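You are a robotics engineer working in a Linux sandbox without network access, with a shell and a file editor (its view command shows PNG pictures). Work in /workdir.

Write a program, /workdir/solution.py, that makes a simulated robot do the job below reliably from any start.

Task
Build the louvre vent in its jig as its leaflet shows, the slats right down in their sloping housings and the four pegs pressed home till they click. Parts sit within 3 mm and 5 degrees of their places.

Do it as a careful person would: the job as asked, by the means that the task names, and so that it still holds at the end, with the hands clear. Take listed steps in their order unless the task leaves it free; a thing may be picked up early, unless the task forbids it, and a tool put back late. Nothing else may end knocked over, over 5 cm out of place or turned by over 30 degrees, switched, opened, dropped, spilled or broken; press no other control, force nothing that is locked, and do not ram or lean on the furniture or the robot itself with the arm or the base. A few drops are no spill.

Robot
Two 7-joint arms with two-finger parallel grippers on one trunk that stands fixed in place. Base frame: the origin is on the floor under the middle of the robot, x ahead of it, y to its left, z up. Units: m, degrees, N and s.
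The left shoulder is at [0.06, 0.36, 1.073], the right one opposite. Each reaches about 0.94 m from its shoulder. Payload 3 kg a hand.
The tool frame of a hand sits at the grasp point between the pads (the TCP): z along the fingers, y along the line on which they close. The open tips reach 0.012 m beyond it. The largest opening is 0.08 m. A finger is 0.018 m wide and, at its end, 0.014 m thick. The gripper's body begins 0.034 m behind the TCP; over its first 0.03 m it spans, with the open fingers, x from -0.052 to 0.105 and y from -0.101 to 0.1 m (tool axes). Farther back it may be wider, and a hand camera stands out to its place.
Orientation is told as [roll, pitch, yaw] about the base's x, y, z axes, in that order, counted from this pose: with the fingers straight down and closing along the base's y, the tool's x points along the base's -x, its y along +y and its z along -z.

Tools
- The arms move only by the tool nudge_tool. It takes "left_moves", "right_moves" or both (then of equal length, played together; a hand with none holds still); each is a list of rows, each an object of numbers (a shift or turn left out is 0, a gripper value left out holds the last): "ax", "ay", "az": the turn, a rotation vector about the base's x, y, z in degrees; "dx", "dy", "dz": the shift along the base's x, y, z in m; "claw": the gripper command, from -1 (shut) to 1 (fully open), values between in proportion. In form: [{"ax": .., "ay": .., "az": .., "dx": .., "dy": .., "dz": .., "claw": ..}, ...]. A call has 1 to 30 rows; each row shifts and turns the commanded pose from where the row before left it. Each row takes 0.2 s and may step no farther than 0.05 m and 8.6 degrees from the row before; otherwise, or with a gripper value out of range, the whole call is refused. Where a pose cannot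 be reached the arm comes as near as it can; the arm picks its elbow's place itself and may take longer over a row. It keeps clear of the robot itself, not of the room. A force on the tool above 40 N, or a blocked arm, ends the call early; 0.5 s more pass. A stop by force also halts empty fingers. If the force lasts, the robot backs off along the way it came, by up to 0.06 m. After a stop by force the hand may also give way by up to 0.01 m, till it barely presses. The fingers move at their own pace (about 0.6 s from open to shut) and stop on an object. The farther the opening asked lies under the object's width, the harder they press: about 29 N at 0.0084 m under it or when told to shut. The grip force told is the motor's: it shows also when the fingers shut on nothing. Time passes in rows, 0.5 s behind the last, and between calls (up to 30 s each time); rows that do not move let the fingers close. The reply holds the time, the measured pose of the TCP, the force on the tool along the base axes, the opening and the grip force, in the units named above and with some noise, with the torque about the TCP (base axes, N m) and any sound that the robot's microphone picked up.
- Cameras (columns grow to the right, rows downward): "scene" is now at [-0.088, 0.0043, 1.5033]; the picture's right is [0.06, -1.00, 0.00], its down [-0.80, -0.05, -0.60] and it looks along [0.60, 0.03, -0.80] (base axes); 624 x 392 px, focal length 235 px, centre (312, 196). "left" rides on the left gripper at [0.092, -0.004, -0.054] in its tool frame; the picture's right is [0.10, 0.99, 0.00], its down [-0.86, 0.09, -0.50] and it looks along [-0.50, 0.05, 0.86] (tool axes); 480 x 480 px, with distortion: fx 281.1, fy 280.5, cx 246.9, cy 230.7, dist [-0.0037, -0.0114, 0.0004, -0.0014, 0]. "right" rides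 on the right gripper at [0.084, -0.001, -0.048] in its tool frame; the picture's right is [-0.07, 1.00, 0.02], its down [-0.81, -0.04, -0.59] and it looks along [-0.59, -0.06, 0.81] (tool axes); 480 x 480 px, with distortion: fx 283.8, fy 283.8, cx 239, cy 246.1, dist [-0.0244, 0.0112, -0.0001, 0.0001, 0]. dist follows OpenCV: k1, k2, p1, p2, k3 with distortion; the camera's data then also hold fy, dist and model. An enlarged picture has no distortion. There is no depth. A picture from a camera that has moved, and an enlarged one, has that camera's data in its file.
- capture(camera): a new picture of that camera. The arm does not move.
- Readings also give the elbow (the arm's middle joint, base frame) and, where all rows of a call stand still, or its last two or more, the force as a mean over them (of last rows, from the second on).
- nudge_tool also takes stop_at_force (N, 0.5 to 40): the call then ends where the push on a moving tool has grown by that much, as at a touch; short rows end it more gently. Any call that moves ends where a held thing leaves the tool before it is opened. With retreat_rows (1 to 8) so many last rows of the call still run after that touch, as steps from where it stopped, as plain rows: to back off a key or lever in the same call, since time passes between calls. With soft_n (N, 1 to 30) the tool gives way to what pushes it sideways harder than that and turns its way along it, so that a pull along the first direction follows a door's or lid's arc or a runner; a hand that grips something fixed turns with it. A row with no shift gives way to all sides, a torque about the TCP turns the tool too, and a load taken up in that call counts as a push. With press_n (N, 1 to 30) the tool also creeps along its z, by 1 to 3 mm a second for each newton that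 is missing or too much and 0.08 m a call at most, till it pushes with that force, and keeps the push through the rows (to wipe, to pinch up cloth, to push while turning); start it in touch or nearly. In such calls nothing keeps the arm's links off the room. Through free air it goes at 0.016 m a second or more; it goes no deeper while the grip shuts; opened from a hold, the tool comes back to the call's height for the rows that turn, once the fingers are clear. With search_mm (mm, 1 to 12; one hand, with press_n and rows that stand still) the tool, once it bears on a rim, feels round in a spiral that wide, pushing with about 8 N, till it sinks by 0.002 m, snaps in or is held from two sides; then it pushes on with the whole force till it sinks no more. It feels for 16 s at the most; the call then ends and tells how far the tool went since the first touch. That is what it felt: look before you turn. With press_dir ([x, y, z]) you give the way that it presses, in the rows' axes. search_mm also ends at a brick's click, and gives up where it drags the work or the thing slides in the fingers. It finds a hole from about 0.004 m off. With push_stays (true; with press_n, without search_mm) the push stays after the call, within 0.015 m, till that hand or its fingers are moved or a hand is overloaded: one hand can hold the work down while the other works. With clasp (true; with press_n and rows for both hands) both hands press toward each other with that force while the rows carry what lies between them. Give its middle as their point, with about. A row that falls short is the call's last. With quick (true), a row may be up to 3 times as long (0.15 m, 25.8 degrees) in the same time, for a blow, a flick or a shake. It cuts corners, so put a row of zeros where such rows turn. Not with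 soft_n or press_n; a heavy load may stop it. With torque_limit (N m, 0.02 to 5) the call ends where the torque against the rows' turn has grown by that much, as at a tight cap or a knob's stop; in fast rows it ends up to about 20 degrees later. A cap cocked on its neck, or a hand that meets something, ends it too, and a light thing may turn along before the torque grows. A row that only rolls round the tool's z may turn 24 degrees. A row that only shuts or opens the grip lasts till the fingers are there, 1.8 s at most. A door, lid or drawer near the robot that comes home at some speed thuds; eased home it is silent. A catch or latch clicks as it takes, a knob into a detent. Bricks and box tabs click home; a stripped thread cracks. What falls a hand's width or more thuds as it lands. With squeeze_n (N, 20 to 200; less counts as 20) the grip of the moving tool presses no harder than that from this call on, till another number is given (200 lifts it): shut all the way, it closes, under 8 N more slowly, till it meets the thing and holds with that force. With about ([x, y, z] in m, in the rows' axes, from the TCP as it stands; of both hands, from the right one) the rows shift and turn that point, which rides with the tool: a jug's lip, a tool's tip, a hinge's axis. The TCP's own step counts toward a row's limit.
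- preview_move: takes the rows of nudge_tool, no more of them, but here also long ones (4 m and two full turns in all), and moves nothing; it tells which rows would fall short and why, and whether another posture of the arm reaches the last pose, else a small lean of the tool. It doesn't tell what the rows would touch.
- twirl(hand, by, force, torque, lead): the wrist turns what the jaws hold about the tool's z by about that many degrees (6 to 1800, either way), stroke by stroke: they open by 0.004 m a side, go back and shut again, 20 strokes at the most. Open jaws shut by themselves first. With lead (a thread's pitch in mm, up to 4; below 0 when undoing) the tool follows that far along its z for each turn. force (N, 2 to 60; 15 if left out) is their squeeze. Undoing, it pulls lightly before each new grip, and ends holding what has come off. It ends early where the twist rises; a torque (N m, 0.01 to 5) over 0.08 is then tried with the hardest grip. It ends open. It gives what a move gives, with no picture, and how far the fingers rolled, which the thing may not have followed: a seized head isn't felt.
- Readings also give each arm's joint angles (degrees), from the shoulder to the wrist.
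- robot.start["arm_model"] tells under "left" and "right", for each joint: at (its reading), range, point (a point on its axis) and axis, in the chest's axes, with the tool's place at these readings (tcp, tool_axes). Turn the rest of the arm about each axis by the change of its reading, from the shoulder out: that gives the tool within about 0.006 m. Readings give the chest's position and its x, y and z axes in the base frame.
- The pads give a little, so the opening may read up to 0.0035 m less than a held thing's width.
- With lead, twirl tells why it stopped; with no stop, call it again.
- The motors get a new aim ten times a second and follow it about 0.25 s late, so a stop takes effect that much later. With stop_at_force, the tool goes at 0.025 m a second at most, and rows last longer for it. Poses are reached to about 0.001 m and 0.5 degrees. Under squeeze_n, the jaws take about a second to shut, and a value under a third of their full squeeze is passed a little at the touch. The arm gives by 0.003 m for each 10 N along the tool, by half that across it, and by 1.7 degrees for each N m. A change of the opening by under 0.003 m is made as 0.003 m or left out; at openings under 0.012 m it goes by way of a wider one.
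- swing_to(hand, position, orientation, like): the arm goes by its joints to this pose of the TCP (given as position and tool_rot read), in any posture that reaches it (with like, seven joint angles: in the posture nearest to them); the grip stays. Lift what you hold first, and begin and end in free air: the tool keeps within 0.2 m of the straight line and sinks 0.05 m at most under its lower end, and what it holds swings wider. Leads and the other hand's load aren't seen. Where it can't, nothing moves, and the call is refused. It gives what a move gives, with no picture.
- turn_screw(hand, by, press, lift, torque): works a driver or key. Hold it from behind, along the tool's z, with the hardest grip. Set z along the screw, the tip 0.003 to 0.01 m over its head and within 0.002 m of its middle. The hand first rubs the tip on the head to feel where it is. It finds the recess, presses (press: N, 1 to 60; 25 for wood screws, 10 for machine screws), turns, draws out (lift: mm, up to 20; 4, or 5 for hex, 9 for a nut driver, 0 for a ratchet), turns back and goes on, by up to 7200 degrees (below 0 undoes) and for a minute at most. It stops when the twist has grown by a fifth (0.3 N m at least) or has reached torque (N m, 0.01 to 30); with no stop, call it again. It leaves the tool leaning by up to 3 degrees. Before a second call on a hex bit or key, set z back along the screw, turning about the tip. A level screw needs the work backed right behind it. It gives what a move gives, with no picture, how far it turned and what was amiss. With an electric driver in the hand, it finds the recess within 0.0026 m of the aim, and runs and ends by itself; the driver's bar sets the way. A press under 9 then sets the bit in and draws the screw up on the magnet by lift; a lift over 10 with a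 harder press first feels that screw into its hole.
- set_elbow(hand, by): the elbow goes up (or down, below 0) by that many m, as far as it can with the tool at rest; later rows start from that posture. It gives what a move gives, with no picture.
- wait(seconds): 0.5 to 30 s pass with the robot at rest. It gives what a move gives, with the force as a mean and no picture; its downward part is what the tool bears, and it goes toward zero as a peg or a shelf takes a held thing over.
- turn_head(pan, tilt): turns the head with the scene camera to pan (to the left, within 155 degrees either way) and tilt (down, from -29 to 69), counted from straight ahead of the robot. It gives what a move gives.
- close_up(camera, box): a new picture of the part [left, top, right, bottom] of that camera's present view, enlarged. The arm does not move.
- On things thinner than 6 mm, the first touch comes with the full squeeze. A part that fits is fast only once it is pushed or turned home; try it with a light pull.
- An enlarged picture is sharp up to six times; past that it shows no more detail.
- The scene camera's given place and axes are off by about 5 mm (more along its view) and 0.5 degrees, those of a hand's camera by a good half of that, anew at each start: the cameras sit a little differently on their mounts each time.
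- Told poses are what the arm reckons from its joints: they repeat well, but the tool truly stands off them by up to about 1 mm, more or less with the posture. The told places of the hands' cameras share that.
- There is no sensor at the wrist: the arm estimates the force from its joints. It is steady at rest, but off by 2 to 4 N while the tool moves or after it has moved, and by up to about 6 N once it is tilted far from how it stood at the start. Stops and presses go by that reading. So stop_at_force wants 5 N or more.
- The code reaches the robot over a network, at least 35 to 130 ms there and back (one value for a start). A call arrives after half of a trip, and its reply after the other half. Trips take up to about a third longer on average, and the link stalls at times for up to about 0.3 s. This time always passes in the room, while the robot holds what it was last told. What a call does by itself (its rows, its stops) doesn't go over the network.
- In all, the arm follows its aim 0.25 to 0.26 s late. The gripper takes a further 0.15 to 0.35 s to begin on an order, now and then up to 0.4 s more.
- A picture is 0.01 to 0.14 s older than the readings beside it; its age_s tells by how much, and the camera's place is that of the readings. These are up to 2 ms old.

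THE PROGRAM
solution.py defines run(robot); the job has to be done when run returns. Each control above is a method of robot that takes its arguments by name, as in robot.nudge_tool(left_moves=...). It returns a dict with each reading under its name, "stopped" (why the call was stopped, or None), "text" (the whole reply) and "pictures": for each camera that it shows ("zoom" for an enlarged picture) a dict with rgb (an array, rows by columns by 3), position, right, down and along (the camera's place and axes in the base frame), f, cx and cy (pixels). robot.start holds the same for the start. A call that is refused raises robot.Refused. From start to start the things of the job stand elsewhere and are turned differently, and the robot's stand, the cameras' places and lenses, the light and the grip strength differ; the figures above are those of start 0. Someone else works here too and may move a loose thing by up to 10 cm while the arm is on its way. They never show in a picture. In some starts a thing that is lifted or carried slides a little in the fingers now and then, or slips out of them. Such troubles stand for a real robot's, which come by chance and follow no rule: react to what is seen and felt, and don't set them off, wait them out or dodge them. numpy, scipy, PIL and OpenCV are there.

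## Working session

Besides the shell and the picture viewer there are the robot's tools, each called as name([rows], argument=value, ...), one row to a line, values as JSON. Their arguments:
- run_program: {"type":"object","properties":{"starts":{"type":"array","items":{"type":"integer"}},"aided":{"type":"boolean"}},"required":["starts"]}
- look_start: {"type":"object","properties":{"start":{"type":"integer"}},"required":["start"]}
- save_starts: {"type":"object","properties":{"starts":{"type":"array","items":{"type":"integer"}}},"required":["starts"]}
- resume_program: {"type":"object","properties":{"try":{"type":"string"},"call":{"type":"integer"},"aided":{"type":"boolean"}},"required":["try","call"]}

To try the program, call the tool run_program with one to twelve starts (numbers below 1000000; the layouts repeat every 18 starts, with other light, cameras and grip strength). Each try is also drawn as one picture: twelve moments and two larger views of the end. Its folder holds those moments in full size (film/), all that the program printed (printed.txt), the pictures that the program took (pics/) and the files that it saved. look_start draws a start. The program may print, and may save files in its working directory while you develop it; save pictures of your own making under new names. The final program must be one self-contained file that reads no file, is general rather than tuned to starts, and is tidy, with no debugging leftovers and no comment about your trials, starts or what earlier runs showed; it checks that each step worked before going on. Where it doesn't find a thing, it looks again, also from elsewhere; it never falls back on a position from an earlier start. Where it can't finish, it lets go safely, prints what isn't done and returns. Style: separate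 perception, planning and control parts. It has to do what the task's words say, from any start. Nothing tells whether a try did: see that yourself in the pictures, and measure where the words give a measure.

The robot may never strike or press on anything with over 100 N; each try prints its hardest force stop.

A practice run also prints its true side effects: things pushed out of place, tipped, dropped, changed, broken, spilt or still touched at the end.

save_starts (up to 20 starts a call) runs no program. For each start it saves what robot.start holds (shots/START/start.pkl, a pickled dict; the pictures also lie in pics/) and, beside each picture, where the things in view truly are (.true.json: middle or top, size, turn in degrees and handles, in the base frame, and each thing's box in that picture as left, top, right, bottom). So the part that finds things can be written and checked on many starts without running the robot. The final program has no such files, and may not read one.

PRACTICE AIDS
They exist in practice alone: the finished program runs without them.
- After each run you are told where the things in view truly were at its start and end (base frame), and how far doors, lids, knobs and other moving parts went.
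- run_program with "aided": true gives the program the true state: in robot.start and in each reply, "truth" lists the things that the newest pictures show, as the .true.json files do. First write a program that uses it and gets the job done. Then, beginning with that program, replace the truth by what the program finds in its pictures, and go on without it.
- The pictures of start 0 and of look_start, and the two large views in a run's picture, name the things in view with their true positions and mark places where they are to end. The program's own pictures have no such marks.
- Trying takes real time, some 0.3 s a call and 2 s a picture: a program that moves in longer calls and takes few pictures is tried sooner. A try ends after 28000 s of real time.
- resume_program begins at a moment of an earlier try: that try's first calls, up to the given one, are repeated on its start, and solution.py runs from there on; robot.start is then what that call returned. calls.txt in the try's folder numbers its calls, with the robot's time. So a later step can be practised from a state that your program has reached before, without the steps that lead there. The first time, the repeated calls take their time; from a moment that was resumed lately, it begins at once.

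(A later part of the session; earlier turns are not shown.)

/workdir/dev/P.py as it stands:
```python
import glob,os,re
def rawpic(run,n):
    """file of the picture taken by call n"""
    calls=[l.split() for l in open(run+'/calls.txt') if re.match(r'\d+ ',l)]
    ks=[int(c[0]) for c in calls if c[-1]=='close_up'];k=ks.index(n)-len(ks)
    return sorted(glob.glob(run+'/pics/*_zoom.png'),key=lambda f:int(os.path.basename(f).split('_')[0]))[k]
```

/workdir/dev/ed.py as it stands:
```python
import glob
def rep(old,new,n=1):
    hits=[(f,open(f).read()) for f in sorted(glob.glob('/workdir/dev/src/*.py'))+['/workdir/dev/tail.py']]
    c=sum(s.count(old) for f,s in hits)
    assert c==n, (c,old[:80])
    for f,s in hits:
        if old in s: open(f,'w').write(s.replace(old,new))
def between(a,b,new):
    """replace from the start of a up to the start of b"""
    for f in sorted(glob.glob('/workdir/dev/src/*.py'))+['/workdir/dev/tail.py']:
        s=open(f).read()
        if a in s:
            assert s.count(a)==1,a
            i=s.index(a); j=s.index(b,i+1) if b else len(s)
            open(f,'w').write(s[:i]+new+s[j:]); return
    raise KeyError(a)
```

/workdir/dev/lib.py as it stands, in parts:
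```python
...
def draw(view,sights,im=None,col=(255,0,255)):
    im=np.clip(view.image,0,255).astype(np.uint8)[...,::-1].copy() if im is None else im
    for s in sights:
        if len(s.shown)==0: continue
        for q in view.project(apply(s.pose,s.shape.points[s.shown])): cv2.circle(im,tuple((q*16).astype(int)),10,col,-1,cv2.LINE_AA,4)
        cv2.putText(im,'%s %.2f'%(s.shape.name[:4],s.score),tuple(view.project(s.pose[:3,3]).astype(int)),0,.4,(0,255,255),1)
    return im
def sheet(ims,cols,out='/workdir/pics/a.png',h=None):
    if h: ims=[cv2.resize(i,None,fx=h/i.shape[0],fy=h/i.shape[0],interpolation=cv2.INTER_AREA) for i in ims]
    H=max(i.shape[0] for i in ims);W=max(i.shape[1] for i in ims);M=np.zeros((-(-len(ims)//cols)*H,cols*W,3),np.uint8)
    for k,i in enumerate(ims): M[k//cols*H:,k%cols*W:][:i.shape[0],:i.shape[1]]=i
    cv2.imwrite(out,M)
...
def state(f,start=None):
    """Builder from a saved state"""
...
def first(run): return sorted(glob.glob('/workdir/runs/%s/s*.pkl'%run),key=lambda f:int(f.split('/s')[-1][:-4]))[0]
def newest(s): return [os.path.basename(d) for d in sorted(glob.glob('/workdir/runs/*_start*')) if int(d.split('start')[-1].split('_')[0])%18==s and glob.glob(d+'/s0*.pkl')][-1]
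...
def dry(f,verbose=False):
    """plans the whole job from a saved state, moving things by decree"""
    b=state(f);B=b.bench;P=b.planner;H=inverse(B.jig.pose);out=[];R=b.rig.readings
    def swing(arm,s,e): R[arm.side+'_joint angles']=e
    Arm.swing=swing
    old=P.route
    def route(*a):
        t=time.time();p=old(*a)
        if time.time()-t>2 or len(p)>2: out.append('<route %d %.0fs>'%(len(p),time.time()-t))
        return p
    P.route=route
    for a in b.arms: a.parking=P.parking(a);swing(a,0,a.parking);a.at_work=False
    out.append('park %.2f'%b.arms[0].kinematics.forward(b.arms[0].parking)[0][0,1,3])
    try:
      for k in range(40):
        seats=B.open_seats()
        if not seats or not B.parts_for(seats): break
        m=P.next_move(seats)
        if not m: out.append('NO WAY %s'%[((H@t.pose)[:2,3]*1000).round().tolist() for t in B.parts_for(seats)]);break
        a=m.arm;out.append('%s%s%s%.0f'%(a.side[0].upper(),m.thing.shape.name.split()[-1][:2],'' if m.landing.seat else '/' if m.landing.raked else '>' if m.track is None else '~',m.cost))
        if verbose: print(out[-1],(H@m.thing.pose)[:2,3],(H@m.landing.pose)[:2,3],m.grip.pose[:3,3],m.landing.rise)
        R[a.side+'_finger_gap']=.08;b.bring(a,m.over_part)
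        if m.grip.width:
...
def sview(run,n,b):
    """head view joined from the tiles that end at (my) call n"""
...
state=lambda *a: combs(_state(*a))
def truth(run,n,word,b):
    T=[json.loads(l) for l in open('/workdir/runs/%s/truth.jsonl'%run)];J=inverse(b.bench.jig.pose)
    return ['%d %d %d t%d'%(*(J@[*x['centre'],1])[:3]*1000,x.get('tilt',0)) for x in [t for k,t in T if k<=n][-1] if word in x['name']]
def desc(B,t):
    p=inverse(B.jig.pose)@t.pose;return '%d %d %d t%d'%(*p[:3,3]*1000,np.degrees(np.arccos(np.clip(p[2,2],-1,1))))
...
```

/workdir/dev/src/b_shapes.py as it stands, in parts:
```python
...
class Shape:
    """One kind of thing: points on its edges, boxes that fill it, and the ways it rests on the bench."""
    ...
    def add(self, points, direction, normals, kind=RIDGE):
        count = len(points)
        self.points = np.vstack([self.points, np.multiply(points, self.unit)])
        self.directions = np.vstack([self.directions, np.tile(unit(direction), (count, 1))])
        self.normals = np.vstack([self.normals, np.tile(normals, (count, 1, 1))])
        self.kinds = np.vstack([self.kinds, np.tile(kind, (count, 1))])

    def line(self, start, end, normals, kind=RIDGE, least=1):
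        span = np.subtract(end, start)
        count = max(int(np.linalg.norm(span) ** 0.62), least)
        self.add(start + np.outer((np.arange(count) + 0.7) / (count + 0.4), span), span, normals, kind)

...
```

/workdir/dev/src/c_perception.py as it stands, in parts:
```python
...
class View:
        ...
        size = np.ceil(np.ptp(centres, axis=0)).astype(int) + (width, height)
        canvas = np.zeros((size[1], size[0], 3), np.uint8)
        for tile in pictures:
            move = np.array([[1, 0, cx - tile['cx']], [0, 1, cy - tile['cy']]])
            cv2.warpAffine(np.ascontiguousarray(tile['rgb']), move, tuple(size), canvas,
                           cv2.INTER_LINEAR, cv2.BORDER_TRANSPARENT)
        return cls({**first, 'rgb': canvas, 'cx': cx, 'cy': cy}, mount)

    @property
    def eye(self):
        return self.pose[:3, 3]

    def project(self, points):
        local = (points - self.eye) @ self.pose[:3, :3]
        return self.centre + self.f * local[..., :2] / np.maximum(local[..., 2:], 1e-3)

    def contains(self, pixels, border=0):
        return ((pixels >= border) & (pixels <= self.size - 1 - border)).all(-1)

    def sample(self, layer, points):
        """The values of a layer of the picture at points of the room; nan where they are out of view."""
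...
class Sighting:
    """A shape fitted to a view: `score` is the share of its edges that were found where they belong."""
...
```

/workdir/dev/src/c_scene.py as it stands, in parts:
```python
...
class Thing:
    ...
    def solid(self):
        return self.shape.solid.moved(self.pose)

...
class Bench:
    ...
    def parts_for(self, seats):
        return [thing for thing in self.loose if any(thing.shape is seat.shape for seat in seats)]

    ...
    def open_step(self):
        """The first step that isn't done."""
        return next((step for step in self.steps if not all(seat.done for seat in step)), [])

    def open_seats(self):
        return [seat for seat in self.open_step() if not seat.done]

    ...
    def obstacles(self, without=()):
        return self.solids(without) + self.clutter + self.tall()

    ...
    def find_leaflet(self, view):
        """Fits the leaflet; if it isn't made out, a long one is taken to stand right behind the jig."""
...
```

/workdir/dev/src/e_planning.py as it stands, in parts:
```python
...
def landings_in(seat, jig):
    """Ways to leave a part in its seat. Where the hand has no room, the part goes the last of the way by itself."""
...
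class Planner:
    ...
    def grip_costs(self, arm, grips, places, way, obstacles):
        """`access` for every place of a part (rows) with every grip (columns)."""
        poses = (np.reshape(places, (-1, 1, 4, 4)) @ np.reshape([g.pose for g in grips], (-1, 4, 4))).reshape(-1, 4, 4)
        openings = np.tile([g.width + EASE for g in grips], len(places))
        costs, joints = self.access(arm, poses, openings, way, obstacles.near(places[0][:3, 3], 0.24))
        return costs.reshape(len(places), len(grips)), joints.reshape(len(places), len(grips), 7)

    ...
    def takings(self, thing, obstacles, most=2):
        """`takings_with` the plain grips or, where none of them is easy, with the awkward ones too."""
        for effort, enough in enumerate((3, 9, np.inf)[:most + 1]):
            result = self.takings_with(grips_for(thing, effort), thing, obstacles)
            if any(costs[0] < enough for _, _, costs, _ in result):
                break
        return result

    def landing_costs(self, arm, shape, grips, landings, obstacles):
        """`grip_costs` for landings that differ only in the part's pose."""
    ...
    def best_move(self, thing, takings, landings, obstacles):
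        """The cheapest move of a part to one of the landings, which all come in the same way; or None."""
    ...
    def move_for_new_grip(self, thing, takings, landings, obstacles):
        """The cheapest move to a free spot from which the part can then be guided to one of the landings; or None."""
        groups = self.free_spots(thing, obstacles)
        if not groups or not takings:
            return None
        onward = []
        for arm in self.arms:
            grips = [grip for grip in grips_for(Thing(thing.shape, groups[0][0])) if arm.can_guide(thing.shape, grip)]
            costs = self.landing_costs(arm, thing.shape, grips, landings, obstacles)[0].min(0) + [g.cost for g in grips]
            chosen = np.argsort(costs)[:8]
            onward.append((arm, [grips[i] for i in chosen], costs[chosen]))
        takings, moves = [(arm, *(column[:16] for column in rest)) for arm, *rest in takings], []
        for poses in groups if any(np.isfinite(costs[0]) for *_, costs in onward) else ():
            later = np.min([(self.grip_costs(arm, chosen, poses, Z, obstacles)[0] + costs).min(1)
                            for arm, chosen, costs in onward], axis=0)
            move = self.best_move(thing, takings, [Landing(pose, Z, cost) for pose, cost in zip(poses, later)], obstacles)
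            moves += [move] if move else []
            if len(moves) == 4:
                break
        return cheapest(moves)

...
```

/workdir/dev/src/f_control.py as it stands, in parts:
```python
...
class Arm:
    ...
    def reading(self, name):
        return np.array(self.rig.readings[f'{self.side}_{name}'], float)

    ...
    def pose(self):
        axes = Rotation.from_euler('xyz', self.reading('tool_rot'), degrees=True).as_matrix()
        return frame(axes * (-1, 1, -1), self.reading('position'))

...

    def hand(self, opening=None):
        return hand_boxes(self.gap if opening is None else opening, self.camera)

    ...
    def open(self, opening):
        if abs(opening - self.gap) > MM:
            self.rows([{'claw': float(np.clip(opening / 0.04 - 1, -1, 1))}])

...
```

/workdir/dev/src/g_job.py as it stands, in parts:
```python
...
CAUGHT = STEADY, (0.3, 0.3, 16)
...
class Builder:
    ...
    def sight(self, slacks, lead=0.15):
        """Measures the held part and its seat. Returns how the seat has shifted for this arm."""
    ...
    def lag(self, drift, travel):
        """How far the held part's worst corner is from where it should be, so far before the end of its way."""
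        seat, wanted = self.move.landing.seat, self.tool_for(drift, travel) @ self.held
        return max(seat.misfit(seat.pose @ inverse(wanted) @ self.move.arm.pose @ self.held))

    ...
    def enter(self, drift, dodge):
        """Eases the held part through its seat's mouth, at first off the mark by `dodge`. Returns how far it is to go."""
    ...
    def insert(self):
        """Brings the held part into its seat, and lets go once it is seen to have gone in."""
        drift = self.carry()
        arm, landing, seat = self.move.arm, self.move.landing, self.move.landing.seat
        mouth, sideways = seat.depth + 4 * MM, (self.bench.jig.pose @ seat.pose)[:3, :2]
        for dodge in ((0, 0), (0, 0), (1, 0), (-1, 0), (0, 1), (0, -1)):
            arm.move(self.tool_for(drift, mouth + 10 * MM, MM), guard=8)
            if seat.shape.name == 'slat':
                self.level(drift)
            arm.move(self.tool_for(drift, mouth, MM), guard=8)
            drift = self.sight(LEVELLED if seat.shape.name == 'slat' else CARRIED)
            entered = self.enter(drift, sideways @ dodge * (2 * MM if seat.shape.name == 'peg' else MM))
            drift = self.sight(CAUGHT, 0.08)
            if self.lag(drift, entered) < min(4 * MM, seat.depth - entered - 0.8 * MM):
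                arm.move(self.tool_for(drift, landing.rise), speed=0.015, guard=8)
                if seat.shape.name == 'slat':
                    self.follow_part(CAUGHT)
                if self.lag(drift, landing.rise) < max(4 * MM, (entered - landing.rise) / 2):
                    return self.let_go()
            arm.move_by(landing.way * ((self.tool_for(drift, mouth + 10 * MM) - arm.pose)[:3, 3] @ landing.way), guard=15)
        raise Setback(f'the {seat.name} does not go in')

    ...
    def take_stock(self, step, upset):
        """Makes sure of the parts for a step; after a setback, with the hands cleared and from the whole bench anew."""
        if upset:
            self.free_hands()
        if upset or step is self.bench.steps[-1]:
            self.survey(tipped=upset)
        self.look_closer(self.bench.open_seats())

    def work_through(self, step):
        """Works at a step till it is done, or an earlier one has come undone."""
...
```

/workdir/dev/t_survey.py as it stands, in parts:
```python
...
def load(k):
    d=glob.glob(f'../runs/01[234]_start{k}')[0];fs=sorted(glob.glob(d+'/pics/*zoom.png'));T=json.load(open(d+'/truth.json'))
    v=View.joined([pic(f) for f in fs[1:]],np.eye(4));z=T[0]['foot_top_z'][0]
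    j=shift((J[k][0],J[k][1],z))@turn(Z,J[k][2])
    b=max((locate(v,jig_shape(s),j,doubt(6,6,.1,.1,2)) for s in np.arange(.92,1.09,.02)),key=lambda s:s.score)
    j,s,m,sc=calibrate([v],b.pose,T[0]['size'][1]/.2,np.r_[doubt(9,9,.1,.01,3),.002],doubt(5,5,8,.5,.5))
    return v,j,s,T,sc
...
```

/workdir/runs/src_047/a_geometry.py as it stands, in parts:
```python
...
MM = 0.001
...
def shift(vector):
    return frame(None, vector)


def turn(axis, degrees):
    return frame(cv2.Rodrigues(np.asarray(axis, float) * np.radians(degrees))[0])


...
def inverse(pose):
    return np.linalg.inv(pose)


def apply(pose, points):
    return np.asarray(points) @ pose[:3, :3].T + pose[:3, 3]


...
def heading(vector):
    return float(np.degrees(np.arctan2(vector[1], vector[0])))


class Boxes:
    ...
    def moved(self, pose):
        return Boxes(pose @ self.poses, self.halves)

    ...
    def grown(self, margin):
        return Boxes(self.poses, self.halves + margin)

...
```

```bash
cd /workdir; dev/R <<'E'
seen=set()
for d in sorted(glob.glob('/workdir/runs/0[234]*_start*'))[::-1]:
    run=os.path.basename(d)
    if not os.path.exists(d+'/truth.jsonl') or not glob.glob(d+'/s0*.pkl'): continue
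    if run.split('_')[1] in seen and run<'029': continue
    seen.add(run.split('_')[1])
    s=pickle.load(open(first(run),'rb'));J=inverse(s['jig'])
    tr=next((x for l in open(d+'/truth.jsonl') for x in json.loads(l)[1] if 'leaflet' in x['name'] and 'vent' in x['name']),None)
    h,p=s['fix']['leaflet'];p=J@p
    if tr: print(run,'%.3f'%s['scale'],(apply(J,tr['centre'])*1000).round(1),(np.array(tr['size'])*1000).round(),'%.1f'%(tr['yaw']+heading(J[:3,0])),'| est',(p[:2,3]*1000).round(1),'%.1f'%heading(p[:3,0]),round(h[0]*2000))
E
```

```text
044_start6 1.018 [ -0.5 218.7 133.7] [424. 195. 268.] -0.2 | est [  9.5 129.3] 0.1 412
044_start5 1.010 [  9.  219.8 134.8] [426. 195. 269.] 0.5 | est [ 15.3 123. ] 0.7 406
044_start17 0.988 [  0.7 218.3 136. ] [428. 196. 271.] -0.0 | est [  9.5 129.3] 0.4 418
044_start16 1.055 [ -0.7 219.3 132.3] [419. 192. 265.] 0.4 | est [  3.4 124.1] -0.0 424
044_start15 1.037 [  4.3 216.7 135.2] [428. 196. 271.] 0.4 | est [ 14.9 124.7] 0.4 418
044_start14 1.006 [ 18.4 215.7 127.9] [404. 185. 255.] -0.9 | est [ 24.6 124.6] -1.1 400
044_start13 1.055 [ -0.1 220.1 125.9] [398. 182. 251.] -0.3 | est [  3.7 129.3] 0.1 382
044_start12 1.037 [ 11.1 221.7 135.4] [428. 196. 271.] 0.9 | est [ 23.4 130.3] 0.6 418
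029_start7 1.026 [ -0.2 218.4 135.5] [428. 196. 271.] -0.1 | est [  9.1 122.2] 0.0 424
029_start5 1.010 [  9.1 219.8 134.9] [426. 195. 269.] 0.5 | est [ 21. 123.] 0.7 418
029_start14 1.006 [ 18.6 215.7 128. ] [404. 185. 255.] -0.9 | est [ 24.7 124.7] -1.2 400
029_start12 1.035 [ 11.4 221.7 135.7] [428. 196. 271.] 0.9 | est [ 22.8 124.9] 0.6 424
029_start11 0.945 [-37.4 223.1 127.5] [400. 184. 253.] -0.9 | est [-29.6 139.6] -0.5 388
029_start10 0.980 [  0.9 218.2 123.2] [390. 179. 246.] -0.7 | est [  4.7 132.1] -0.0 376
025_start9 1.062 [  0.7 218.3 132.5] [418. 192. 264.] 0.1 | est [  8.8 131. ] 0.3 406
025_start2 1.037 [ -0.2 218.5 135.9] [428. 196. 271.] 0.3 | est [  9.2 126.7] -0.1 412
025_start1 1.034 [  0.  218.6 133.8] [424. 194. 268.] 0.2 | est [  9.1 122.8] 0.0 418
025_start0 0.998 [  0.7 218.8 136. ] [430. 197. 272.] 0.3 | est [  9.3 121.1] -0.0 424
024_start8 0.950 [ 23.8 220.9 133.1] [418. 192. 264.] -0.1 | est [ 31.6 129.1] -0.2 412
022_start4 0.974 [ -0.7 218.8 134.5] [424. 194. 268.] -0.4 | est [  8.8 123. ] -0.0 418
022_start3 1.005 [  0.2 218.5 123.1] [391. 179. 247.] -0.5 | est [ 10.5 136.7] -0.0 376
```

```bash
cd /workdir; dev/R <<'E'
ims=[]
for run in ('044_start17','044_start5'):
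    f=first(run);b=state(f);B=b.bench;v=sview(run,int(f.split('/s')[-1][:-4]),b);L=B.leaflet
    s=Sighting(L.shape,L.pose,0,np.arange(len(L.shape.points)));im=draw(v,[s]);q=v.project(apply(L.pose,L.shape.points))
    x0,y0=np.maximum(0,q.min(0).astype(int)-20);x1,y1=q.max(0).astype(int)+30;ims.append(im[y0:y1,x0:x1]);print(im.shape,x0,y0,x1,y1)
sheet(ims,2,h=800)
E
```

```text
(1158, 1238, 3) 209 142 623 694
(1158, 1240, 3) 168 221 443 809
```

View /workdir/pics/a.png

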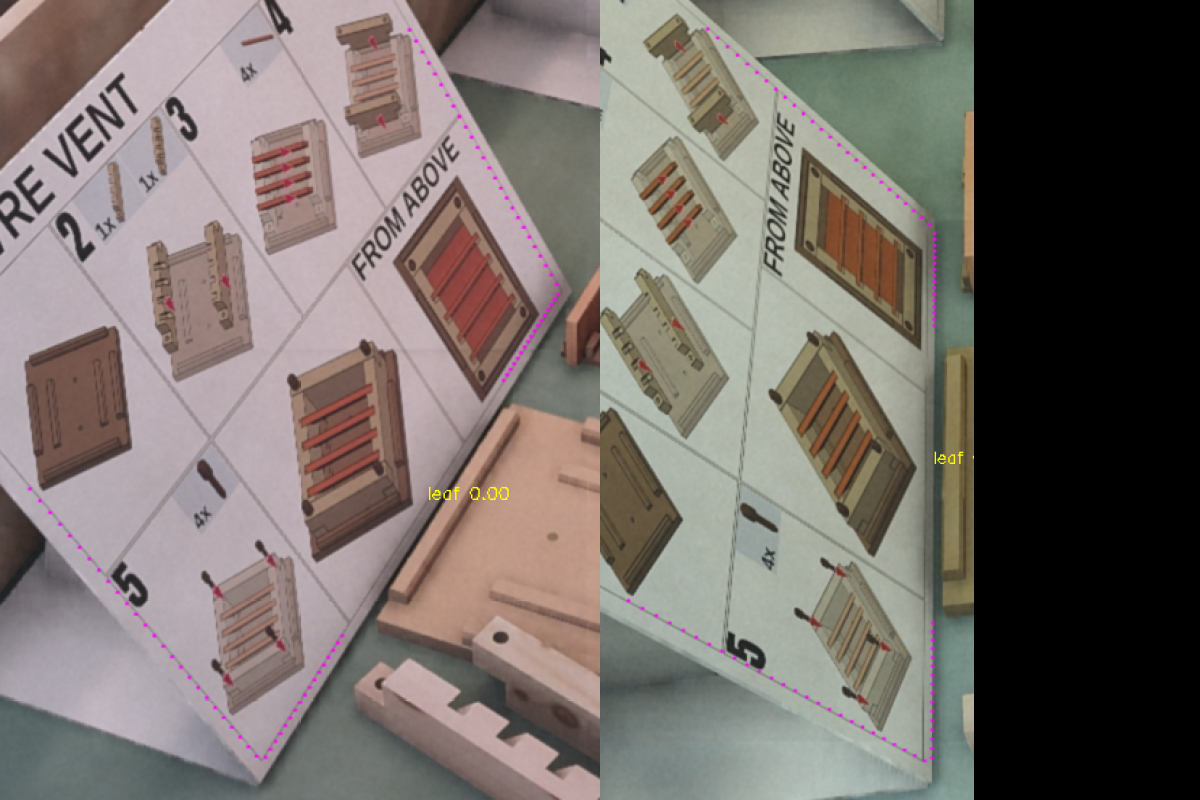

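```bash
cd /workdir; cat > /tmp/leaf3.py <<'E'
import lib
cases=[];seen=set()
for d in sorted(glob.glob('/workdir/runs/0[234]*_start*'))[::-1]:
    run=os.path.basename(d)
    if not os.path.exists(d+'/truth.jsonl') or not glob.glob(d+'/s0*.pkl') or run.split('_')[1] in seen: continue
    seen.add(run.split('_')[1]);f=first(run);b=state(f);J=inverse(b.bench.jig.pose)
    tr=next((x for l in open(d+'/truth.jsonl') for x in json.loads(l)[1] if 'leaflet' in x['name'] and 'vent' in x['name']),None)
    c=apply(J,tr['centre'])*1000;cases.append((b,sview(run,int(f.split('/s')[-1][:-4]),b),np.array([c[0],c[1]-tr['size'][1]*500,tr['size'][0]*1000])))
def mk(inset,low,up):
    def leaflet_shape(half_length):
        shape = Shape('leaflet', 1.0, [((-half_length, 0, 0), (half_length, 20, 320))])
        lean = turn(X, -30)
        shape.solid, shape.core = shape.solid.grown(2.5 * MM).moved(lean), shape.core.moved(lean)
        face = (-lean[:3, 1], -lean[:3, 1])
        for end,(m,l) in itertools.product((X, -X),((0,0),(inset,low))):
            foot=Z*up+lean[:3,2]*l
            shape.line(foot+end * 110, foot+end * (half_length-m), face)
            shape.line(foot+end * (half_length-m), foot+end * (half_length-m) + lean[:3, 2] * 200, face)
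        return shape
    lib.leaflet_shape=leaflet_shape
for a in A:
    if a: mk(*a)
    E=[]
    for b,v,t in cases:
        B=b.bench;B.find_leaflet(v);p=inverse(B.jig.pose)@B.leaflet.pose;E.append(np.r_[p[:2,3]*1000,B.leaflet.shape.half[0]*2000]-t)
    print(a);print(np.array(E).T.round().astype(int))
E
(echo "A=[None,(5.5,5.5,2),(4,4,2),(7,7,2)]"; cat /tmp/leaf3.py) | dev/R
```

```text
None
[[ 10   6   9   4  10   6   4  12   9   8   7   8   9   9   9   8  10  13]
 [  8   1   9   1   3   1   0   7   2   8   3   9   6   1   1   4   1   6]
 [-12   4 -10   5 -10  -4 -16 -10  -4 -12  -8 -12 -16  -6  -6  -6  -6  -3]]
(5.5, 5.5, 2)
[[  8 -10 -13   1 -13  -3   0   1   5   6   6   6 -13   0   4   6 -12   7]
 [  1   0   2   0   0   1  -1   1   1   2   2   2   1   1   1   3   1   1]
 [ -6 -50 -46   5 -46   8   8   8   2  -6  -8  -6 -52   6 -12 -12 -48  -9]]
(4, 4, 2)
[[  7  11   0   2   7   2   3   7   9   3  -1   8   7  -2   9  -1  -6   4]
 [  3   4  -2  -1   3   3  -2   2   6   3  -2   7   4   1   4  -4   5   3]
 [ -6  -8 -16 -19 -10 -16 -10 -16  -4 -12 -14  -6 -10   0  -6 -18 -36 -15]]
(7, 7, 2)
[[ 4  5  7 -1  4  0  4  6  4  2  2  3  4  4  3  3  4 -1]
 [ 2  0  2 -5  1  1  0  1  2  2  3  2  1  1  0  3  1 -2]
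 [ 0 -2 -4 -1  2  2  2  2  2  0  4  0 -4  0  0  0  0 -9]]
```

```bash
cd /workdir; (echo "A=[(7,6,2),(8,6,2),(8,6,3),(9,6.5,2)]"; cat /tmp/leaf3.py) | dev/R
```

```text
(7, 6, 2)
[[ 4  5  7  4  3  0  4  6  4  2  2  3  4  3  3  3  4  3]
 [ 1  0  2  0  0  1  0  1  1  2  2  2  1  1  0  3  1  1]
 [ 0 -2 -4 -1  2  2  2  2  2  0  4  0  2  0  0  0  0  3]]
(8, 6, 2)
[[ 3  5  3  4  3  0  2  5  3  3  1  2  4  3  3 -1  3  3]
 [ 1  0  2  0  0  1 -3  1  1  2  2  2  1  1  0 -1  1  1]
 [ 0 -2  2  5  2  2  8  2  2  6  4  0  2  0  0 -6  0  3]]
(8, 6, 3)
[[ 2  4  2  3  2 -1  2  5  2  2  1  1  3  2  2  1  3  5]
 [ 1  0  1  0  0  0 -1  0  1  2  2  1  1  0  0  2  0  3]
 [ 0 -2  2 -1  2  2  2  2  2  6  4  0  2  0  0  0  0  9]]
(9, 6.5, 2)
[[ 4  5  2  4  4  0  3  5  3  1  1  2  3  3  6  1  5 -3]
 [ 1  0  2  0  0  1  0  0  1  2  3  2  1  1  3  2  1 -4]
 [ 6  4  2  5  8  2  2  2  2  0  4  0  2  0 12  0  6 -3]]
```

```bash
cd /workdir/dev && python3 - <<'E'
from ed import *
between('''def leaflet_shape(half_length):''','''def joined_shape''','''def leaflet_shape(half_length):
    """The leaflet leaning on its stand, with its rim and its printed border. Its origin is in the middle of its foot."""
    shape = Shape('leaflet', 1.0, [((-half_length, 0, 0), (half_length, 20, 320))])
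    lean = turn(X, -30)
    shape.solid, shape.core = shape.solid.grown(2.5 * MM).moved(lean), shape.core.moved(lean)
    face, up = (-lean[:3, 1], -lean[:3, 1]), lean[:3, 2]
    for end, inset in itertools.product((X, -X), (0, 1)):
        foot, side = Z * 2.3 + up * 6 * inset, end * (half_length - 7 * inset)
        shape.line(foot + end * 110, foot + side, face)
        shape.line(foot + side, foot + side + up * 200, face)
    return shape


''')
E
python3 - <<'E'
s=open('/workdir/dev/lib.py').read()
s=s.replace('''out=[];R=b.rig.readings
    def swing''','''out=[];R=b.rig.readings
    B.find_leaflet(sview(f.split('/')[-2],int(f.split('/s')[-1][:-4]),b));B.leaflet.pose=B.leaflet.pose@shift(-Y*float(os.environ.get('NEAR',0))*MM)
    def swing''').replace("for k in range(40):","for k in range(int(os.environ.get('K',30))):")
open('/workdir/dev/lib.py','w').write(s)
E
K=10 timeout 560 ./D $(seq 0 17)
```

```text
0 15s park 0.38 Rst1 Rst0 Lsl1 Lsl2 Lsl1 Lsl7 <route 4 1s> <route 6 1s> Lra5 Lra>6 Lra1 Rpe4 | left 3
1 23s park 0.38 Lst1 <route 3 1s> Lst1 Lsl0 Lsl1 Lsl1 Lsl1 Lra5 Lra1 Lpe>3 Lpe2 | left 3
2 15s park 0.38 Lst1 Lst1 Lsl0 Lsl1 Lsl1 Lsl1 Lra5 Lra2 Lpe>2 Lpe2 | left 3
3 16s park 0.38 Lst0 Lra>0 Lst2 Lsl1 Lsl2 Lsl4 Lsl1 Lra2 Lra1 Lpe>3 | left 4
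4 19s park 0.38 Lst1 Rst1 Lsl1 Lsl1 Lsl1 Lsl1 Lra3 Lra1 Lpe2 Lpe3 | left 2
5 19s park 0.38 Rst1 Rst1 Lsl1 <route 3 2s> Lsl1 Lsl6 <route 4 0s> Lsl>4 Lsl2 Lra4 Lra1 Rpe4 <route 3 1s> | left 3
6 21s park 0.38 Lst0 Rst1 <route 4 0s> Lsl1 Lsl3 Lsl1 Lsl7 <route 3 0s> Lra4 Lra1 Rpe3 Rpe2 | left 2
7 15s park 0.33 Lst1 Lst1 Lsl1 Lsl4 Lsl1 Lsl>5 <route 4 0s> Lsl1 Lra5 Lra1 Rpe>4 | left 4
8 14s park 0.38 Rst0 Rst1 Rsl1 Rra>0 Rsl2 <route 4 0s> Rsl1 <route 4 0s> Rsl>8 Lsl4 Lra2 Lra1 | left 4
9 12s park 0.38 Lst1 Rst3 <route 3 0s> Lsl0 Lsl1 Lsl1 Lra>1 Lsl1 Lra4 <route 3 0s> Lra1 Lpe3 | left 3
10 12s park 0.33 Rst0 Rst2 Rsl1 <route 4 0s> Rsl2 <route 4 0s> <route 4 0s> Rsl2 <route 3 1s> Rsl5 <route 4 0s> Rra2 Rra6 Rpe2 Rpe5 | left 2
11 23s park 0.33 Lst1 Lst0 Lsl1 Lsl1 Lsl3 Lsl6 Lra1 Lra1 Rpe5 <route 4 0s> Rpe7 | left 2
12 17s park 0.38 Lst1 Lst3 Lsl1 Lsl1 Lsl2 Lsl>6 Lsl2 Lra4 Lra1 Lpe4 | left 3
13 14s park 0.38 Lst0 Rst1 Lsl1 Lsl1 Lsl2 Lra>0 Lsl2 Lra3 Lra1 Rpe6 | left 3
14 18s park 0.38 Rst1 Lst1 <route 3 0s> Lsl1 Lsl4 Lsl1 Lsl>5 Lsl1 Lra3 Lra2 Lpe>4 | left 4
15 14s park 0.38 Rst1 Rst1 Lsl1 <route 3 1s> Lsl1 Lsl1 Lsl>7 Lsl5 Lra6 Lra1 Lpe>3 | left 4
16 12s park 0.38 Lst1 Lst1 Lsl0 Lsl1 Lsl1 Lra>0 Lsl1 Lra5 Lra1 Lpe3 | left 3
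17 12s park 0.38 Rst1 Rst1 Lsl1 Lsl3 Lsl1 <route 4 0s> Lsl>5 Lsl1 Lra3 Lra1 Lpe>3 | left 4
```

```bash
cd /workdir/dev && NEAR=6.5 K=9 ./R <<'E'
b=dry(first(newest(0)),True);B=b.bench;P=b.planner;seats=B.open_seats()
for t in B.parts_for(seats):
    ob=B.obstacles([t]);L=landings_in(seats[0],B.jig.pose);tk=P.takings(t,ob);m=P.best_move(t,tk,L,ob);print(desc(B,t),m and m.cost)
    for arm,grips,tc,tj in tk:
        c,j=P.landing_costs(arm,t.shape,grips,L,ob);i=np.unravel_index((c+tc).argmin(),c.shape);print(arm.side,c.min(),(c+tc).min(),tc[i[1]],L[i[0]].rise,L[i[0]].cost)
E
```

```text
Rst1 [-0.202 -0.009] [-0.069  0.   ] [-0.     0.     0.012] 0.0
Rst0 [-0.278  0.085] [0.069 0.   ] [0.    0.    0.012] 0.0
Lsl1 [ 0.216 -0.016] [-0.     0.044] [-0.011  0.     0.015] 0.007985856001274503
Lsl2 [0.216 0.022] [0.    0.005] [ 0.    -0.     0.015] 0.017968176002867632
Lsl1 [0.215 0.051] [-0.    -0.022] [-0.033  0.     0.015] 0.007985856001274503
Lsl7 [0.215 0.094] [-0.    -0.051] [0.033 0.    0.015] 0.0029946960004779387
Lra>8 [-0.19  -0.196] [-0.22 -0.11] [0.    0.    0.014] 0.0
Lra>8 [-0.22 -0.11] [-0.16 -0.19] [ 0.    -0.     0.014] 0.0
Lra>8 [-0.16 -0.19] [-0.22 -0.11] [ 0.    -0.     0.014] 0.0
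park 0.38 Rst1 Rst0 <route 3 0s> Lsl1 Lsl2 Lsl1 Lsl7 <route 3 1s> <route 6 1s> Lra>8 Lra>8 Lra>8 <route 4 0s> | left 6
213 -76 20 t0 None
left inf inf 4.912641506619584 0.0 0.0
right inf inf 4.772525056588966 0.0 0.0
-219 -110 19 t0 8.3452692794522
left 7.528894370030567 8.408463996315513 0.8090563530678534 0.016969944002708317 3.985785123966943
right 7.313470270557054 8.185829929269042 0.7908020189822815 0.016969944002708317 3.985785123966943
```

```bash
cd /workdir/dev && python3 - <<'E'
from ed import *
rep('''            later = np.min([(self.grip_costs(arm, chosen, poses, Z, obstacles)[0] + costs).min(1)
                            for arm, chosen, costs in onward], axis=0)''','''            later = 1 + np.min([(self.grip_costs(arm, chosen, poses, Z, obstacles)[0] + costs).min(1)
                                for arm, chosen, costs in onward], axis=0)''')
E
./RS 044_start5 620
```

```text
2582 ../solution.py
call 620
```

resume_program(try="044_start5", call=620, aided=true)

```text
start 5: the program ran to its end; ended at 1634 s after 220 calls; force stops 0; side effects: louvre peg3 on the floor; picture: runs/048_start5/film.png
truly, at the start (base frame, m): left stile middle [0.393, 0.102, 0.746], turned 9.0 degrees; lapped rail middle [0.504, -0.048, 0.746], turned 21.0 degrees; right stile middle [0.323, 0.043, 0.746], turned -165.0 degrees; lapped rail middle [0.669, -0.044, 0.747], turned -52.0 degrees; cedar slat middle [0.778, 0.117, 0.75], turned 7.0 degrees; cedar slat middle [0.773, 0.161, 0.75], turned 7.0 degrees; cedar slat middle [0.767, 0.204, 0.75], turned 7.0 degrees; cedar slat middle [0.761, 0.247, 0.75], turned 7.0 degrees; oak peg middle [0.756, -0.029, 0.732], turned 160.0 degrees; oak peg middle [0.835, -0.009, 0.732], turned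 166.0 degrees; oak peg middle [0.849, 0.029, 0.732], turned 4.0 degrees; oak peg middle [0.882, 0.14, 0.732], turned -98.0 degrees; louvre vent leaflet middle [0.541, 0.344, 0.861], turned 8.0 degrees; manifold leaflet middle [0.503, 0.562, 0.861], turned -173.0 degrees
truly, at the end (base frame, m): left stile middle [0.491, 0.115, 0.759], turned 7.0 degrees; lapped rail middle [0.549, 0.214, 0.759], turned 8.0 degrees; right stile middle [0.63, 0.134, 0.759], turned 8.0 degrees; lapped rail middle [0.571, 0.036, 0.759], turned 8.0 degrees; cedar slat middle [0.554, 0.174, 0.761], turned 8.0 degrees; cedar slat middle [0.559, 0.141, 0.761], turned 8.0 degrees; cedar slat middle [0.563, 0.108, 0.761], turned -172.0 degrees; cedar slat middle [0.567, 0.075, 0.761], turned 8.0 degrees; oak peg middle [0.618, 0.224, 0.768], turned -71.0 degrees; oak peg middle [0.85, 0.027, 0.732], turned -67.0 degrees; oak peg middle [-0.111, -0.843, 0.012], turned 136.0 degrees; brass bathroom bolt middle [0.943, 0.025, 0.748], turned -19.0 degrees; silver tubular latch middle [1.014, 0.05, 0.748], turned 7.0 degrees; brass thumbturn middle [0.94, 0.193, 0.746], turned 14.0 degrees; brass lever middle [0.982, 0.217, 0.756], turned 7.0 degrees; louvre vent leaflet middle [0.541, 0.344, 0.861], turned 8.0 degrees
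Setback: there is no way to bring a part to the front left peg.
Setback: there is no way to bring a part to the front left peg.
Setback: there is no way to bring a part to the front left peg.
Setback: there is no way to bring a part to the front left peg.
Setback: there is no way to bring a part to the front left peg.
Setback: there is no way to bring a part to the front left peg.
Setback: there is no way to bring a part to the front left peg.
Stopped the front left peg could not be fitted
left 1
```

```bash
cd /workdir; W=200 dev/L 5 | head -12; dev/T 048_start5 peg 0 900 | cut -c1-500; ls runs/048_start5 | head -8; head -3 runs/048_start5/calls.txt; W=170; grep -E "PLAN.*peg" runs/044_start5/log.txt | cut -c1-200; dev/T 044_start5 peg 500 640 | cut -c1-1500
```

```text
/workdir/runs/048_start5
#627 take_in 1s missing {}
#630 take_in 0s missing {}
#633 take_in 0s missing {}
#636 take_in 0s missing {}
#639 take_in 0s missing {}
#642 take_in 0s missing {}
#645 take_in 0s missing {}
#648 take_in 0s missing {}
#651 take_in 0s missing {}
#654 take_in 0s missing {}
#654 SETBACK there is no way to bring a part to the front left peg
#621 peg -69 89 41 y-151 t1 & peg -792 -871 -714 y128 t84 & peg 273 -134 5 y-74 t84 & peg 69 90 41 y-78 t0
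calls.txt
film
film.png
log.txt
pics
printed.txt
s651.pkl
s654.pkl
1 2.8 s nudge_tool
2 2.9 s close_up
3 4.5 s close_up
#383 PLAN 13s right peg [0.17, -0.18] -> back right peg cost 4.14 grip [-7.0, -0.0, 23.0] w14 s0 tilts [15, 70] rise 24
#421 PLAN 9s right peg [0.25, -0.17] -> [0.16, -0.17] cost 7.24 grip [-11.0, -3.0, 9.0] w8 s14 tilts [27, 28] rise 0
#445 PLAN 7s left peg [0.16, -0.17] -> back left peg cost 2.68 grip [-7.0, -0.0, 19.0] w14 s0 tilts [15, 69] rise 18
#485 PLAN 6s left peg [0.32, -0.03] -> [-0.02, -0.17] cost 7.96 grip [-8.0, 2.0, 23.0] w14 s44 tilts [40, 40] rise 0
#509 PLAN 22s left peg [-0.01, -0.17] -> [0.3, -0.14] cost -6.01 grip [-8.0, 0.0, 25.0] w14 s0 tilts [42, 41] rise 0 RAKE [272.98, -134.71] [-68.28, -22.86]
#546 PLAN 17s left peg [-0.01, -0.17] -> [0.29, -0.13] cost -5.7 grip [-8.0, 0.0, 21.0] w14 s0 tilts [42, 41] rise 0 RAKE [261.47, -134.73] [-67.28, -25.64]
#582 PLAN 0s right peg [-0.01, -0.17] -> front right peg cost 1.7 grip [-7.0, 0.0, 19.0] w14 s0 tilts [15, 69] rise 18
#620 PLAN 0s left peg [0.23, -0.17] -> front left peg cost 2.72 grip [-7.0, 0.0, 19.0] w14 s0 tilts [15, 69] rise 18
#500 peg -10 -168 15 y-19 t90; #501 peg -11 -169 8 y-13 t89; #502 peg -5 -170 5 y-17 t85; #520 peg -5 -170 5 y-18 t85; #521 peg -5 -169 76 y-18 t85; #522 peg 298 -137 95 y57 t19; #523 peg 298 -138 95 y57 t19; #527 peg 298 -138 84 y57 t19; #528 peg 298 -138 25 y57 t19; #529 peg 229 -162 26 y57 t19 & peg 261 -134 5 y-77 t84; #530 peg 229 -162 95 y57 t19; #531 peg 106 -168 99 y16 t39; #532 peg -5 -171 75 y-17 t84; #535 peg -6 -170 65 y-17 t85; #536 peg -5 -170 13 y-17 t85; #557 peg -6 -170 5 y-15 t84; #558 peg -6 -170 75 y-16 t84; #559 peg 286 -135 94 y56 t17; #564 peg 287 -133 85 y56 t17; #565 peg 287 -134 25 y56 t17; #566 peg 220 -160 24 y56 t17 & peg 228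 -166 5 y95 t84; #567 peg 220 -160 94 y56 t17; #568 peg -5 -170 75 y-16 t85; #571 peg -5 -171 65 y-16 t85; #572 peg -5 -170 13 y-16 t84; #573 peg -6 -170 5 y-16 t85; #590 peg -6 -170 5 y-17 t85; #591 peg -5 -170 75 y-17 t85; #592 peg 41 -134 107 y-75 t58; #593 peg 70 -89 101 y-115 t1; #596 peg 68 -89 89 y-116 t1; #597 peg 67 -90 79 y-116 t0; #598 peg -69 89 41 y-149 t1 & peg 67 -90 80 y-116 t0; #600 peg 67 -90 77 y-116 t0; #601 peg 67 -90 63 y-115 t0; #604 peg 68 -90 57 y-115 t1; #605 peg 68 -90 57 y-116 t1 & peg 70 89 41 y-78 t0; #614 peg 68 -90 56 y-116 t2; #615 peg -69 89 41 y-149 t0 & peg 69 -89 48 y-115 t2; #616 peg 70 -89 41 y-115 t3; #617 peg 69 -89 41 y-116 t0; #632 peg 228 -166 5 y98 t85; #633 peg 228 -166 76 y98 t85; #634 peg 77 -135 106 y74 t48; #635 peg -70 -90 102 y48 t0; #638 peg -70 -91 89 y48 t0; #639 peg -70 -
```

```bash
cd /workdir; ls runs/048_start5/pics | head -5; ls runs/048_start5/pics | wc -l; ls runs/048_start5/film; diff <(head -620 runs/044_start5/calls.txt) <(head -620 runs/048_start5/calls.txt) | head -8; paste <(head -620 runs/044_start5/calls.txt) <(head -620 runs/048_start5/calls.txt) | awk '{d=$2-$6; if ((d-p)>0.15||(p-d)>0.15) printf "%s:%s:%.1f ", $1,$4,d-p; p=d}'; sed -n '/#485 PLAN/,/#546 PLAN/p' runs/044_start5/log.txt | cut -c1-150
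```

```text
676_zoom.json
676_zoom.png
678_zoom.json
678_zoom.png
679_zoom.json
200
00_0s.png
01_55s.png
02_100s.png
03_165s.png
04_236s.png
05_365s.png
06_506s.png
07_741s.png
08_895s.png
09_1106s.png
10_1316s.png
11_1634s.png
431,439c431,439
< 431 679.0 s swing_to
< 432 681.2 s swing_to
< 433 683.6 s swing_to
< 434 685.9 s swing_to
< 435 687.1 s wait
< 436 687.2 s close_up
< 437 688.3 s nudge_tool
431:swing_to:0.3 440:nudge_tool:-0.2 452:nudge_tool:0.3 513:nudge_tool:0.2 522:swing_to:0.5 537:nudge_tool:0.6 548:swing_to:-0.2 550:nudge_tool:-0.3 559:swing_to:0.2 568:swing_to:0.3 573:nudge_tool:0.4 586:nudge_tool:0.2 605:nudge_tool:0.3 612:nudge_tool:-0.3 614:nudge_tool:-1.2 #485 PLAN 6s left peg [0.32, -0.03] -> [-0.02, -0.17] cost 7.96 grip [-8.0, 2.0, 23.0] w14 s44 tilts [40, 40] rise 0
 #494 take 0.93 [0.0, -1.1, 1.2, -0.3, -0.1, 0.0] gap 17.2
   #501 nudge_tool row 6 (left hand): F changed by as much as was asked; the c []
#509 take_in 11s missing {}
#509 PLAN 22s left peg [-0.01, -0.17] -> [0.3, -0.14] cost -6.01 grip [-8.0, 0.0, 25.0] w14 s0 tilts [42, 41] rise 0 RAKE [272.98, -134.71] [-68.28, -
 #521 take 0.94 [-0.5, -0.3, -0.7, -0.2, -0.0, 0.0] gap 12.9
   #537 nudge_tool row 6 (left hand): F changed by as much as was asked; the c []
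#546 take_in 4s missing {}
#546 PLAN 17s left peg [-0.01, -0.17] -> [0.29, -0.13] cost -5.7 grip [-8.0, 0.0, 21.0] w14 s0 tilts [42, 41] rise 0 RAKE [261.47, -134.73] [-67.28, -
```

```bash
cd /workdir/dev && python3 - <<'E'
from ed import *
rep('''        for dodge in ((0, 0), (0, 0), (1, 0), (-1, 0), (0, 1), (0, -1)):
''','''        for attempt, dodge in enumerate(((0, 0), (0, 0), (1, 0), (-1, 0), (0, 1), (0, -1))):
''')
rep('''            entered = self.enter(drift, sideways @ dodge * (2 * MM if seat.shape.name == 'peg' else MM))
            drift = self.sight(CAUGHT, 0.08)
            if self.lag(drift, entered) < min(4 * MM, seat.depth - entered - 0.8 * MM):
''','''            unloaded = arm.force
            entered = self.enter(drift, sideways @ dodge * (2 * MM if seat.shape.name == 'peg' else MM))
            drift = self.sight(CAUGHT, 0.08)
            resisted = seat.shape.name == 'slat' and (arm.force - unloaded) @ landing.way > 3.3 + attempt / 2
            if not resisted and self.lag(drift, entered) < min(4 * MM, seat.depth - entered - 0.8 * MM):
''')
rep('''    def hand(self, opening=None):''','''    @property
    def force(self):
        return self.reading('wrist_force')

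    def hand(self, opening=None):''')
E
grep "PLAN.*peg" ../runs/044_start17/log.txt | cut -c1-120; ./RS 044_start17 432
```

```text
#432 PLAN 3s right peg [0.15, -0.17] -> [-0.02, -0.17] cost 3.32 grip [-6.0, -0.0, 18.0] w13 s0 tilts [0, 0] rise 0
#449 PLAN 3s left peg [-0.02, -0.17] -> back right peg cost 3.48 grip [-9.0, -0.0, 20.0] w13 s0 tilts [42, 43] rise 18
#618 PLAN 6s left peg [0.21, -0.06] -> back left peg cost 5.33 grip [-8.0, -0.0, 24.0] w13 s0 tilts [30, 54] rise 18
#657 PLAN 3s right peg [0.26, -0.2] -> [0.08, -0.17] cost 3.48 grip [-9.0, -1.0, 1.0] w49 s0 tilts [16, 16] rise 0
#680 PLAN 1s right peg [0.08, -0.17] -> front right peg cost 1.54 grip [-9.0, -0.0, 20.0] w13 s0 tilts [30, 54] rise 18
#717 PLAN 2s right peg [0.17, -0.13] -> [0.08, -0.17] cost 4.09 grip [-7.0, 6.0, 1.0] w49 s0 tilts [0, 0] rise 0
#738 PLAN 0s right peg [0.08, -0.17] -> front left peg cost 1.48 grip [-8.0, -0.0, 20.0] w13 s0 tilts [30, 54] rise 18
2588 ../solution.py
call 432
```

resume_program(try="044_start17", call=432, aided=true)

```text
start 17: the program ran to its end; ended at 954 s after 221 calls; force stops 0; side effects: none; picture: runs/049_start17/film.png
truly, at the start (base frame, m): left stile middle [0.434, 0.165, 0.75], turned -26.0 degrees; lapped rail middle [0.493, -0.004, 0.75], turned 180.0 degrees; right stile middle [0.331, 0.156, 0.75], turned -7.0 degrees; lapped rail middle [0.472, 0.123, 0.75], turned 65.0 degrees; cedar slat middle [0.802, 0.066, 0.753], turned -10.0 degrees; cedar slat middle [0.811, 0.124, 0.753], turned -9.0 degrees; cedar slat middle [0.816, 0.15, 0.753], turned -10.0 degrees; cedar slat middle [0.824, 0.191, 0.753], turned -10.0 degrees; oak peg middle [0.713, -0.055, 0.736], turned -66.0 degrees; oak peg middle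 [0.796, 0.039, 0.736], turned -102.0 degrees; oak peg middle [0.74, -0.02, 0.736], turned -69.0 degrees; oak peg middle [0.823, -0.102, 0.736], turned -128.0 degrees; louvre vent leaflet middle [0.634, 0.352, 0.865], turned -10.0 degrees; brass bathroom bolt middle [0.899, -0.057, 0.753], turned -24.0 degrees; manifold leaflet middle [0.669, 0.573, 0.865], turned 170.0 degrees
truly, at the end (base frame, m): left stile middle [0.529, 0.149, 0.762], turned -10.0 degrees; lapped rail middle [0.611, 0.224, 0.762], turned 170.0 degrees; right stile middle [0.663, 0.125, 0.762], turned -10.0 degrees; lapped rail middle [0.581, 0.05, 0.762], turned -10.0 degrees; cedar slat middle [0.604, 0.185, 0.764], turned -10.0 degrees; cedar slat middle [0.599, 0.153, 0.764], turned -10.0 degrees; cedar slat middle [0.594, 0.12, 0.764], turned 170.0 degrees; cedar slat middle [0.588, 0.088, 0.764], turned 170.0 degrees; oak peg middle [0.678, 0.212, 0.77], turned -51.0 degrees; oak peg middle [0.544, 0.235, 0.77], turned -173.0 degrees; oak peg middle [0.514, 0.062, 0.77], turned -51.0 degrees; oak peg middle [0.648, 0.038, 0.77], turned -89.0 degrees; louvre vent leaflet middle [0.635, 0.358, 0.865], turned -10.0 degrees; brass bathroom bolt middle [0.899, -0.057, 0.753], turned -24.0 degrees
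left 0
```

```bash
cd /workdir; W=100 dev/L 17 'pressed|felt|SETB|refus'; dev/RS 044_start13 175 <(cat <<'E'
def test(b):
    b.take_stock(b.bench.open_step(), True)
    for step in itertools.islice(iter(b.bench.open_step, []), 2): b.work_through(step)
E
)
```

```text
/workdir/runs/049_start17
   #456 swing_to was refused: it found no way there; nothing moved
  pressed 5.44 [-2.1 1 12.2] 0
  pressed 1.34 [-6.3 3.2 30.1] 1
back right peg felt 1.3 seen 0.3
  pressed 14.85 [-4.4 2.8 17.6] 0
  pressed 1.05 [-3.1 3.8 14.5] 1
back left peg felt 1.1 seen 0
  pressed 7.46 [-1.4 -1.3 11.1] 0
  pressed 3.06 [-7.4 -3.7 29.7] 1
front right peg felt 3.1 seen 0.6
  pressed 4.82 [-1.3 -2.4 11] 0
  pressed 2.22 [-6.5 -8.2 30.1] 1
front left peg felt 2.2 seen 0
2591 ../solution.py
call 175
```

resume_program(try="044_start13", call=175, aided=true)

```text
start 13: the program ran to its end; ended at 576 s after 198 calls; force stops 0; side effects: none; picture: runs/050_start13/film.png
truly, at the start (base frame, m): left stile middle [0.394, 0.278, 0.736], turned -11.0 degrees; lapped rail middle [0.462, 0.01, 0.736], turned -29.0 degrees; right stile middle [0.46, 0.165, 0.736], turned -32.0 degrees; lapped rail middle [0.644, -0.031, 0.736], turned -9.0 degrees; cedar slat middle [0.827, 0.1, 0.74], turned -7.0 degrees; cedar slat middle [0.827, 0.131, 0.74], turned -7.0 degrees; cedar slat middle [0.837, 0.19, 0.74], turned -7.0 degrees; cedar slat middle [0.846, 0.218, 0.74], turned -6.0 degrees; oak peg middle [0.645, 0.006, 0.721], turned -11.0 degrees; oak peg middle [0.703, 0.01, 0.721], turned -96.0 degrees; oak peg middle [0.847, -0.033, 0.721], turned 14.0 degrees; oak peg middle [0.8, -0.001, 0.721], turned 14.0 degrees; louvre vent leaflet middle [0.643, 0.381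, 0.841], turned -7.0 degrees; manifold leaflet middle [0.669, 0.602, 0.841], turned 173.0 degrees
truly, at the end (base frame, m): left stile middle [0.546, 0.172, 0.749], turned -7.0 degrees; lapped rail middle [0.462, 0.01, 0.736], turned -29.0 degrees; right stile middle [0.691, 0.155, 0.749], turned -7.0 degrees; lapped rail middle [0.644, -0.031, 0.736], turned -9.0 degrees; cedar slat middle [0.827, 0.1, 0.74], turned -7.0 degrees; cedar slat middle [0.624, 0.216, 0.751], turned 173.0 degrees; cedar slat middle [0.837, 0.19, 0.74], turned -7.0 degrees; cedar slat middle [0.846, 0.218, 0.74], turned -6.0 degrees; oak peg middle [0.645, 0.006, 0.721], turned -11.0 degrees; oak peg middle [0.703, 0.01, 0.721], turned -96.0 degrees; oak peg middle [0.847, -0.033, 0.721], turned 14.0 degrees; oak peg middle [0.8, -0.001, 0.721], turned 14.0 degrees; louvre vent leaflet middle [0.643, 0.381, 0.841], turned -7.0 degrees; brass thumbturn middle [0.982, 0.203, 0.735], turned 6.0 degrees; brass bathroom bolt middle [0.95, -0.006, 0.737], turned -7.0 degrees; brass lever middle [1.049, 0.149, 0.746], turned -7.0 degrees
Setback: the slat can't be made out in the fingers.
left 9
```

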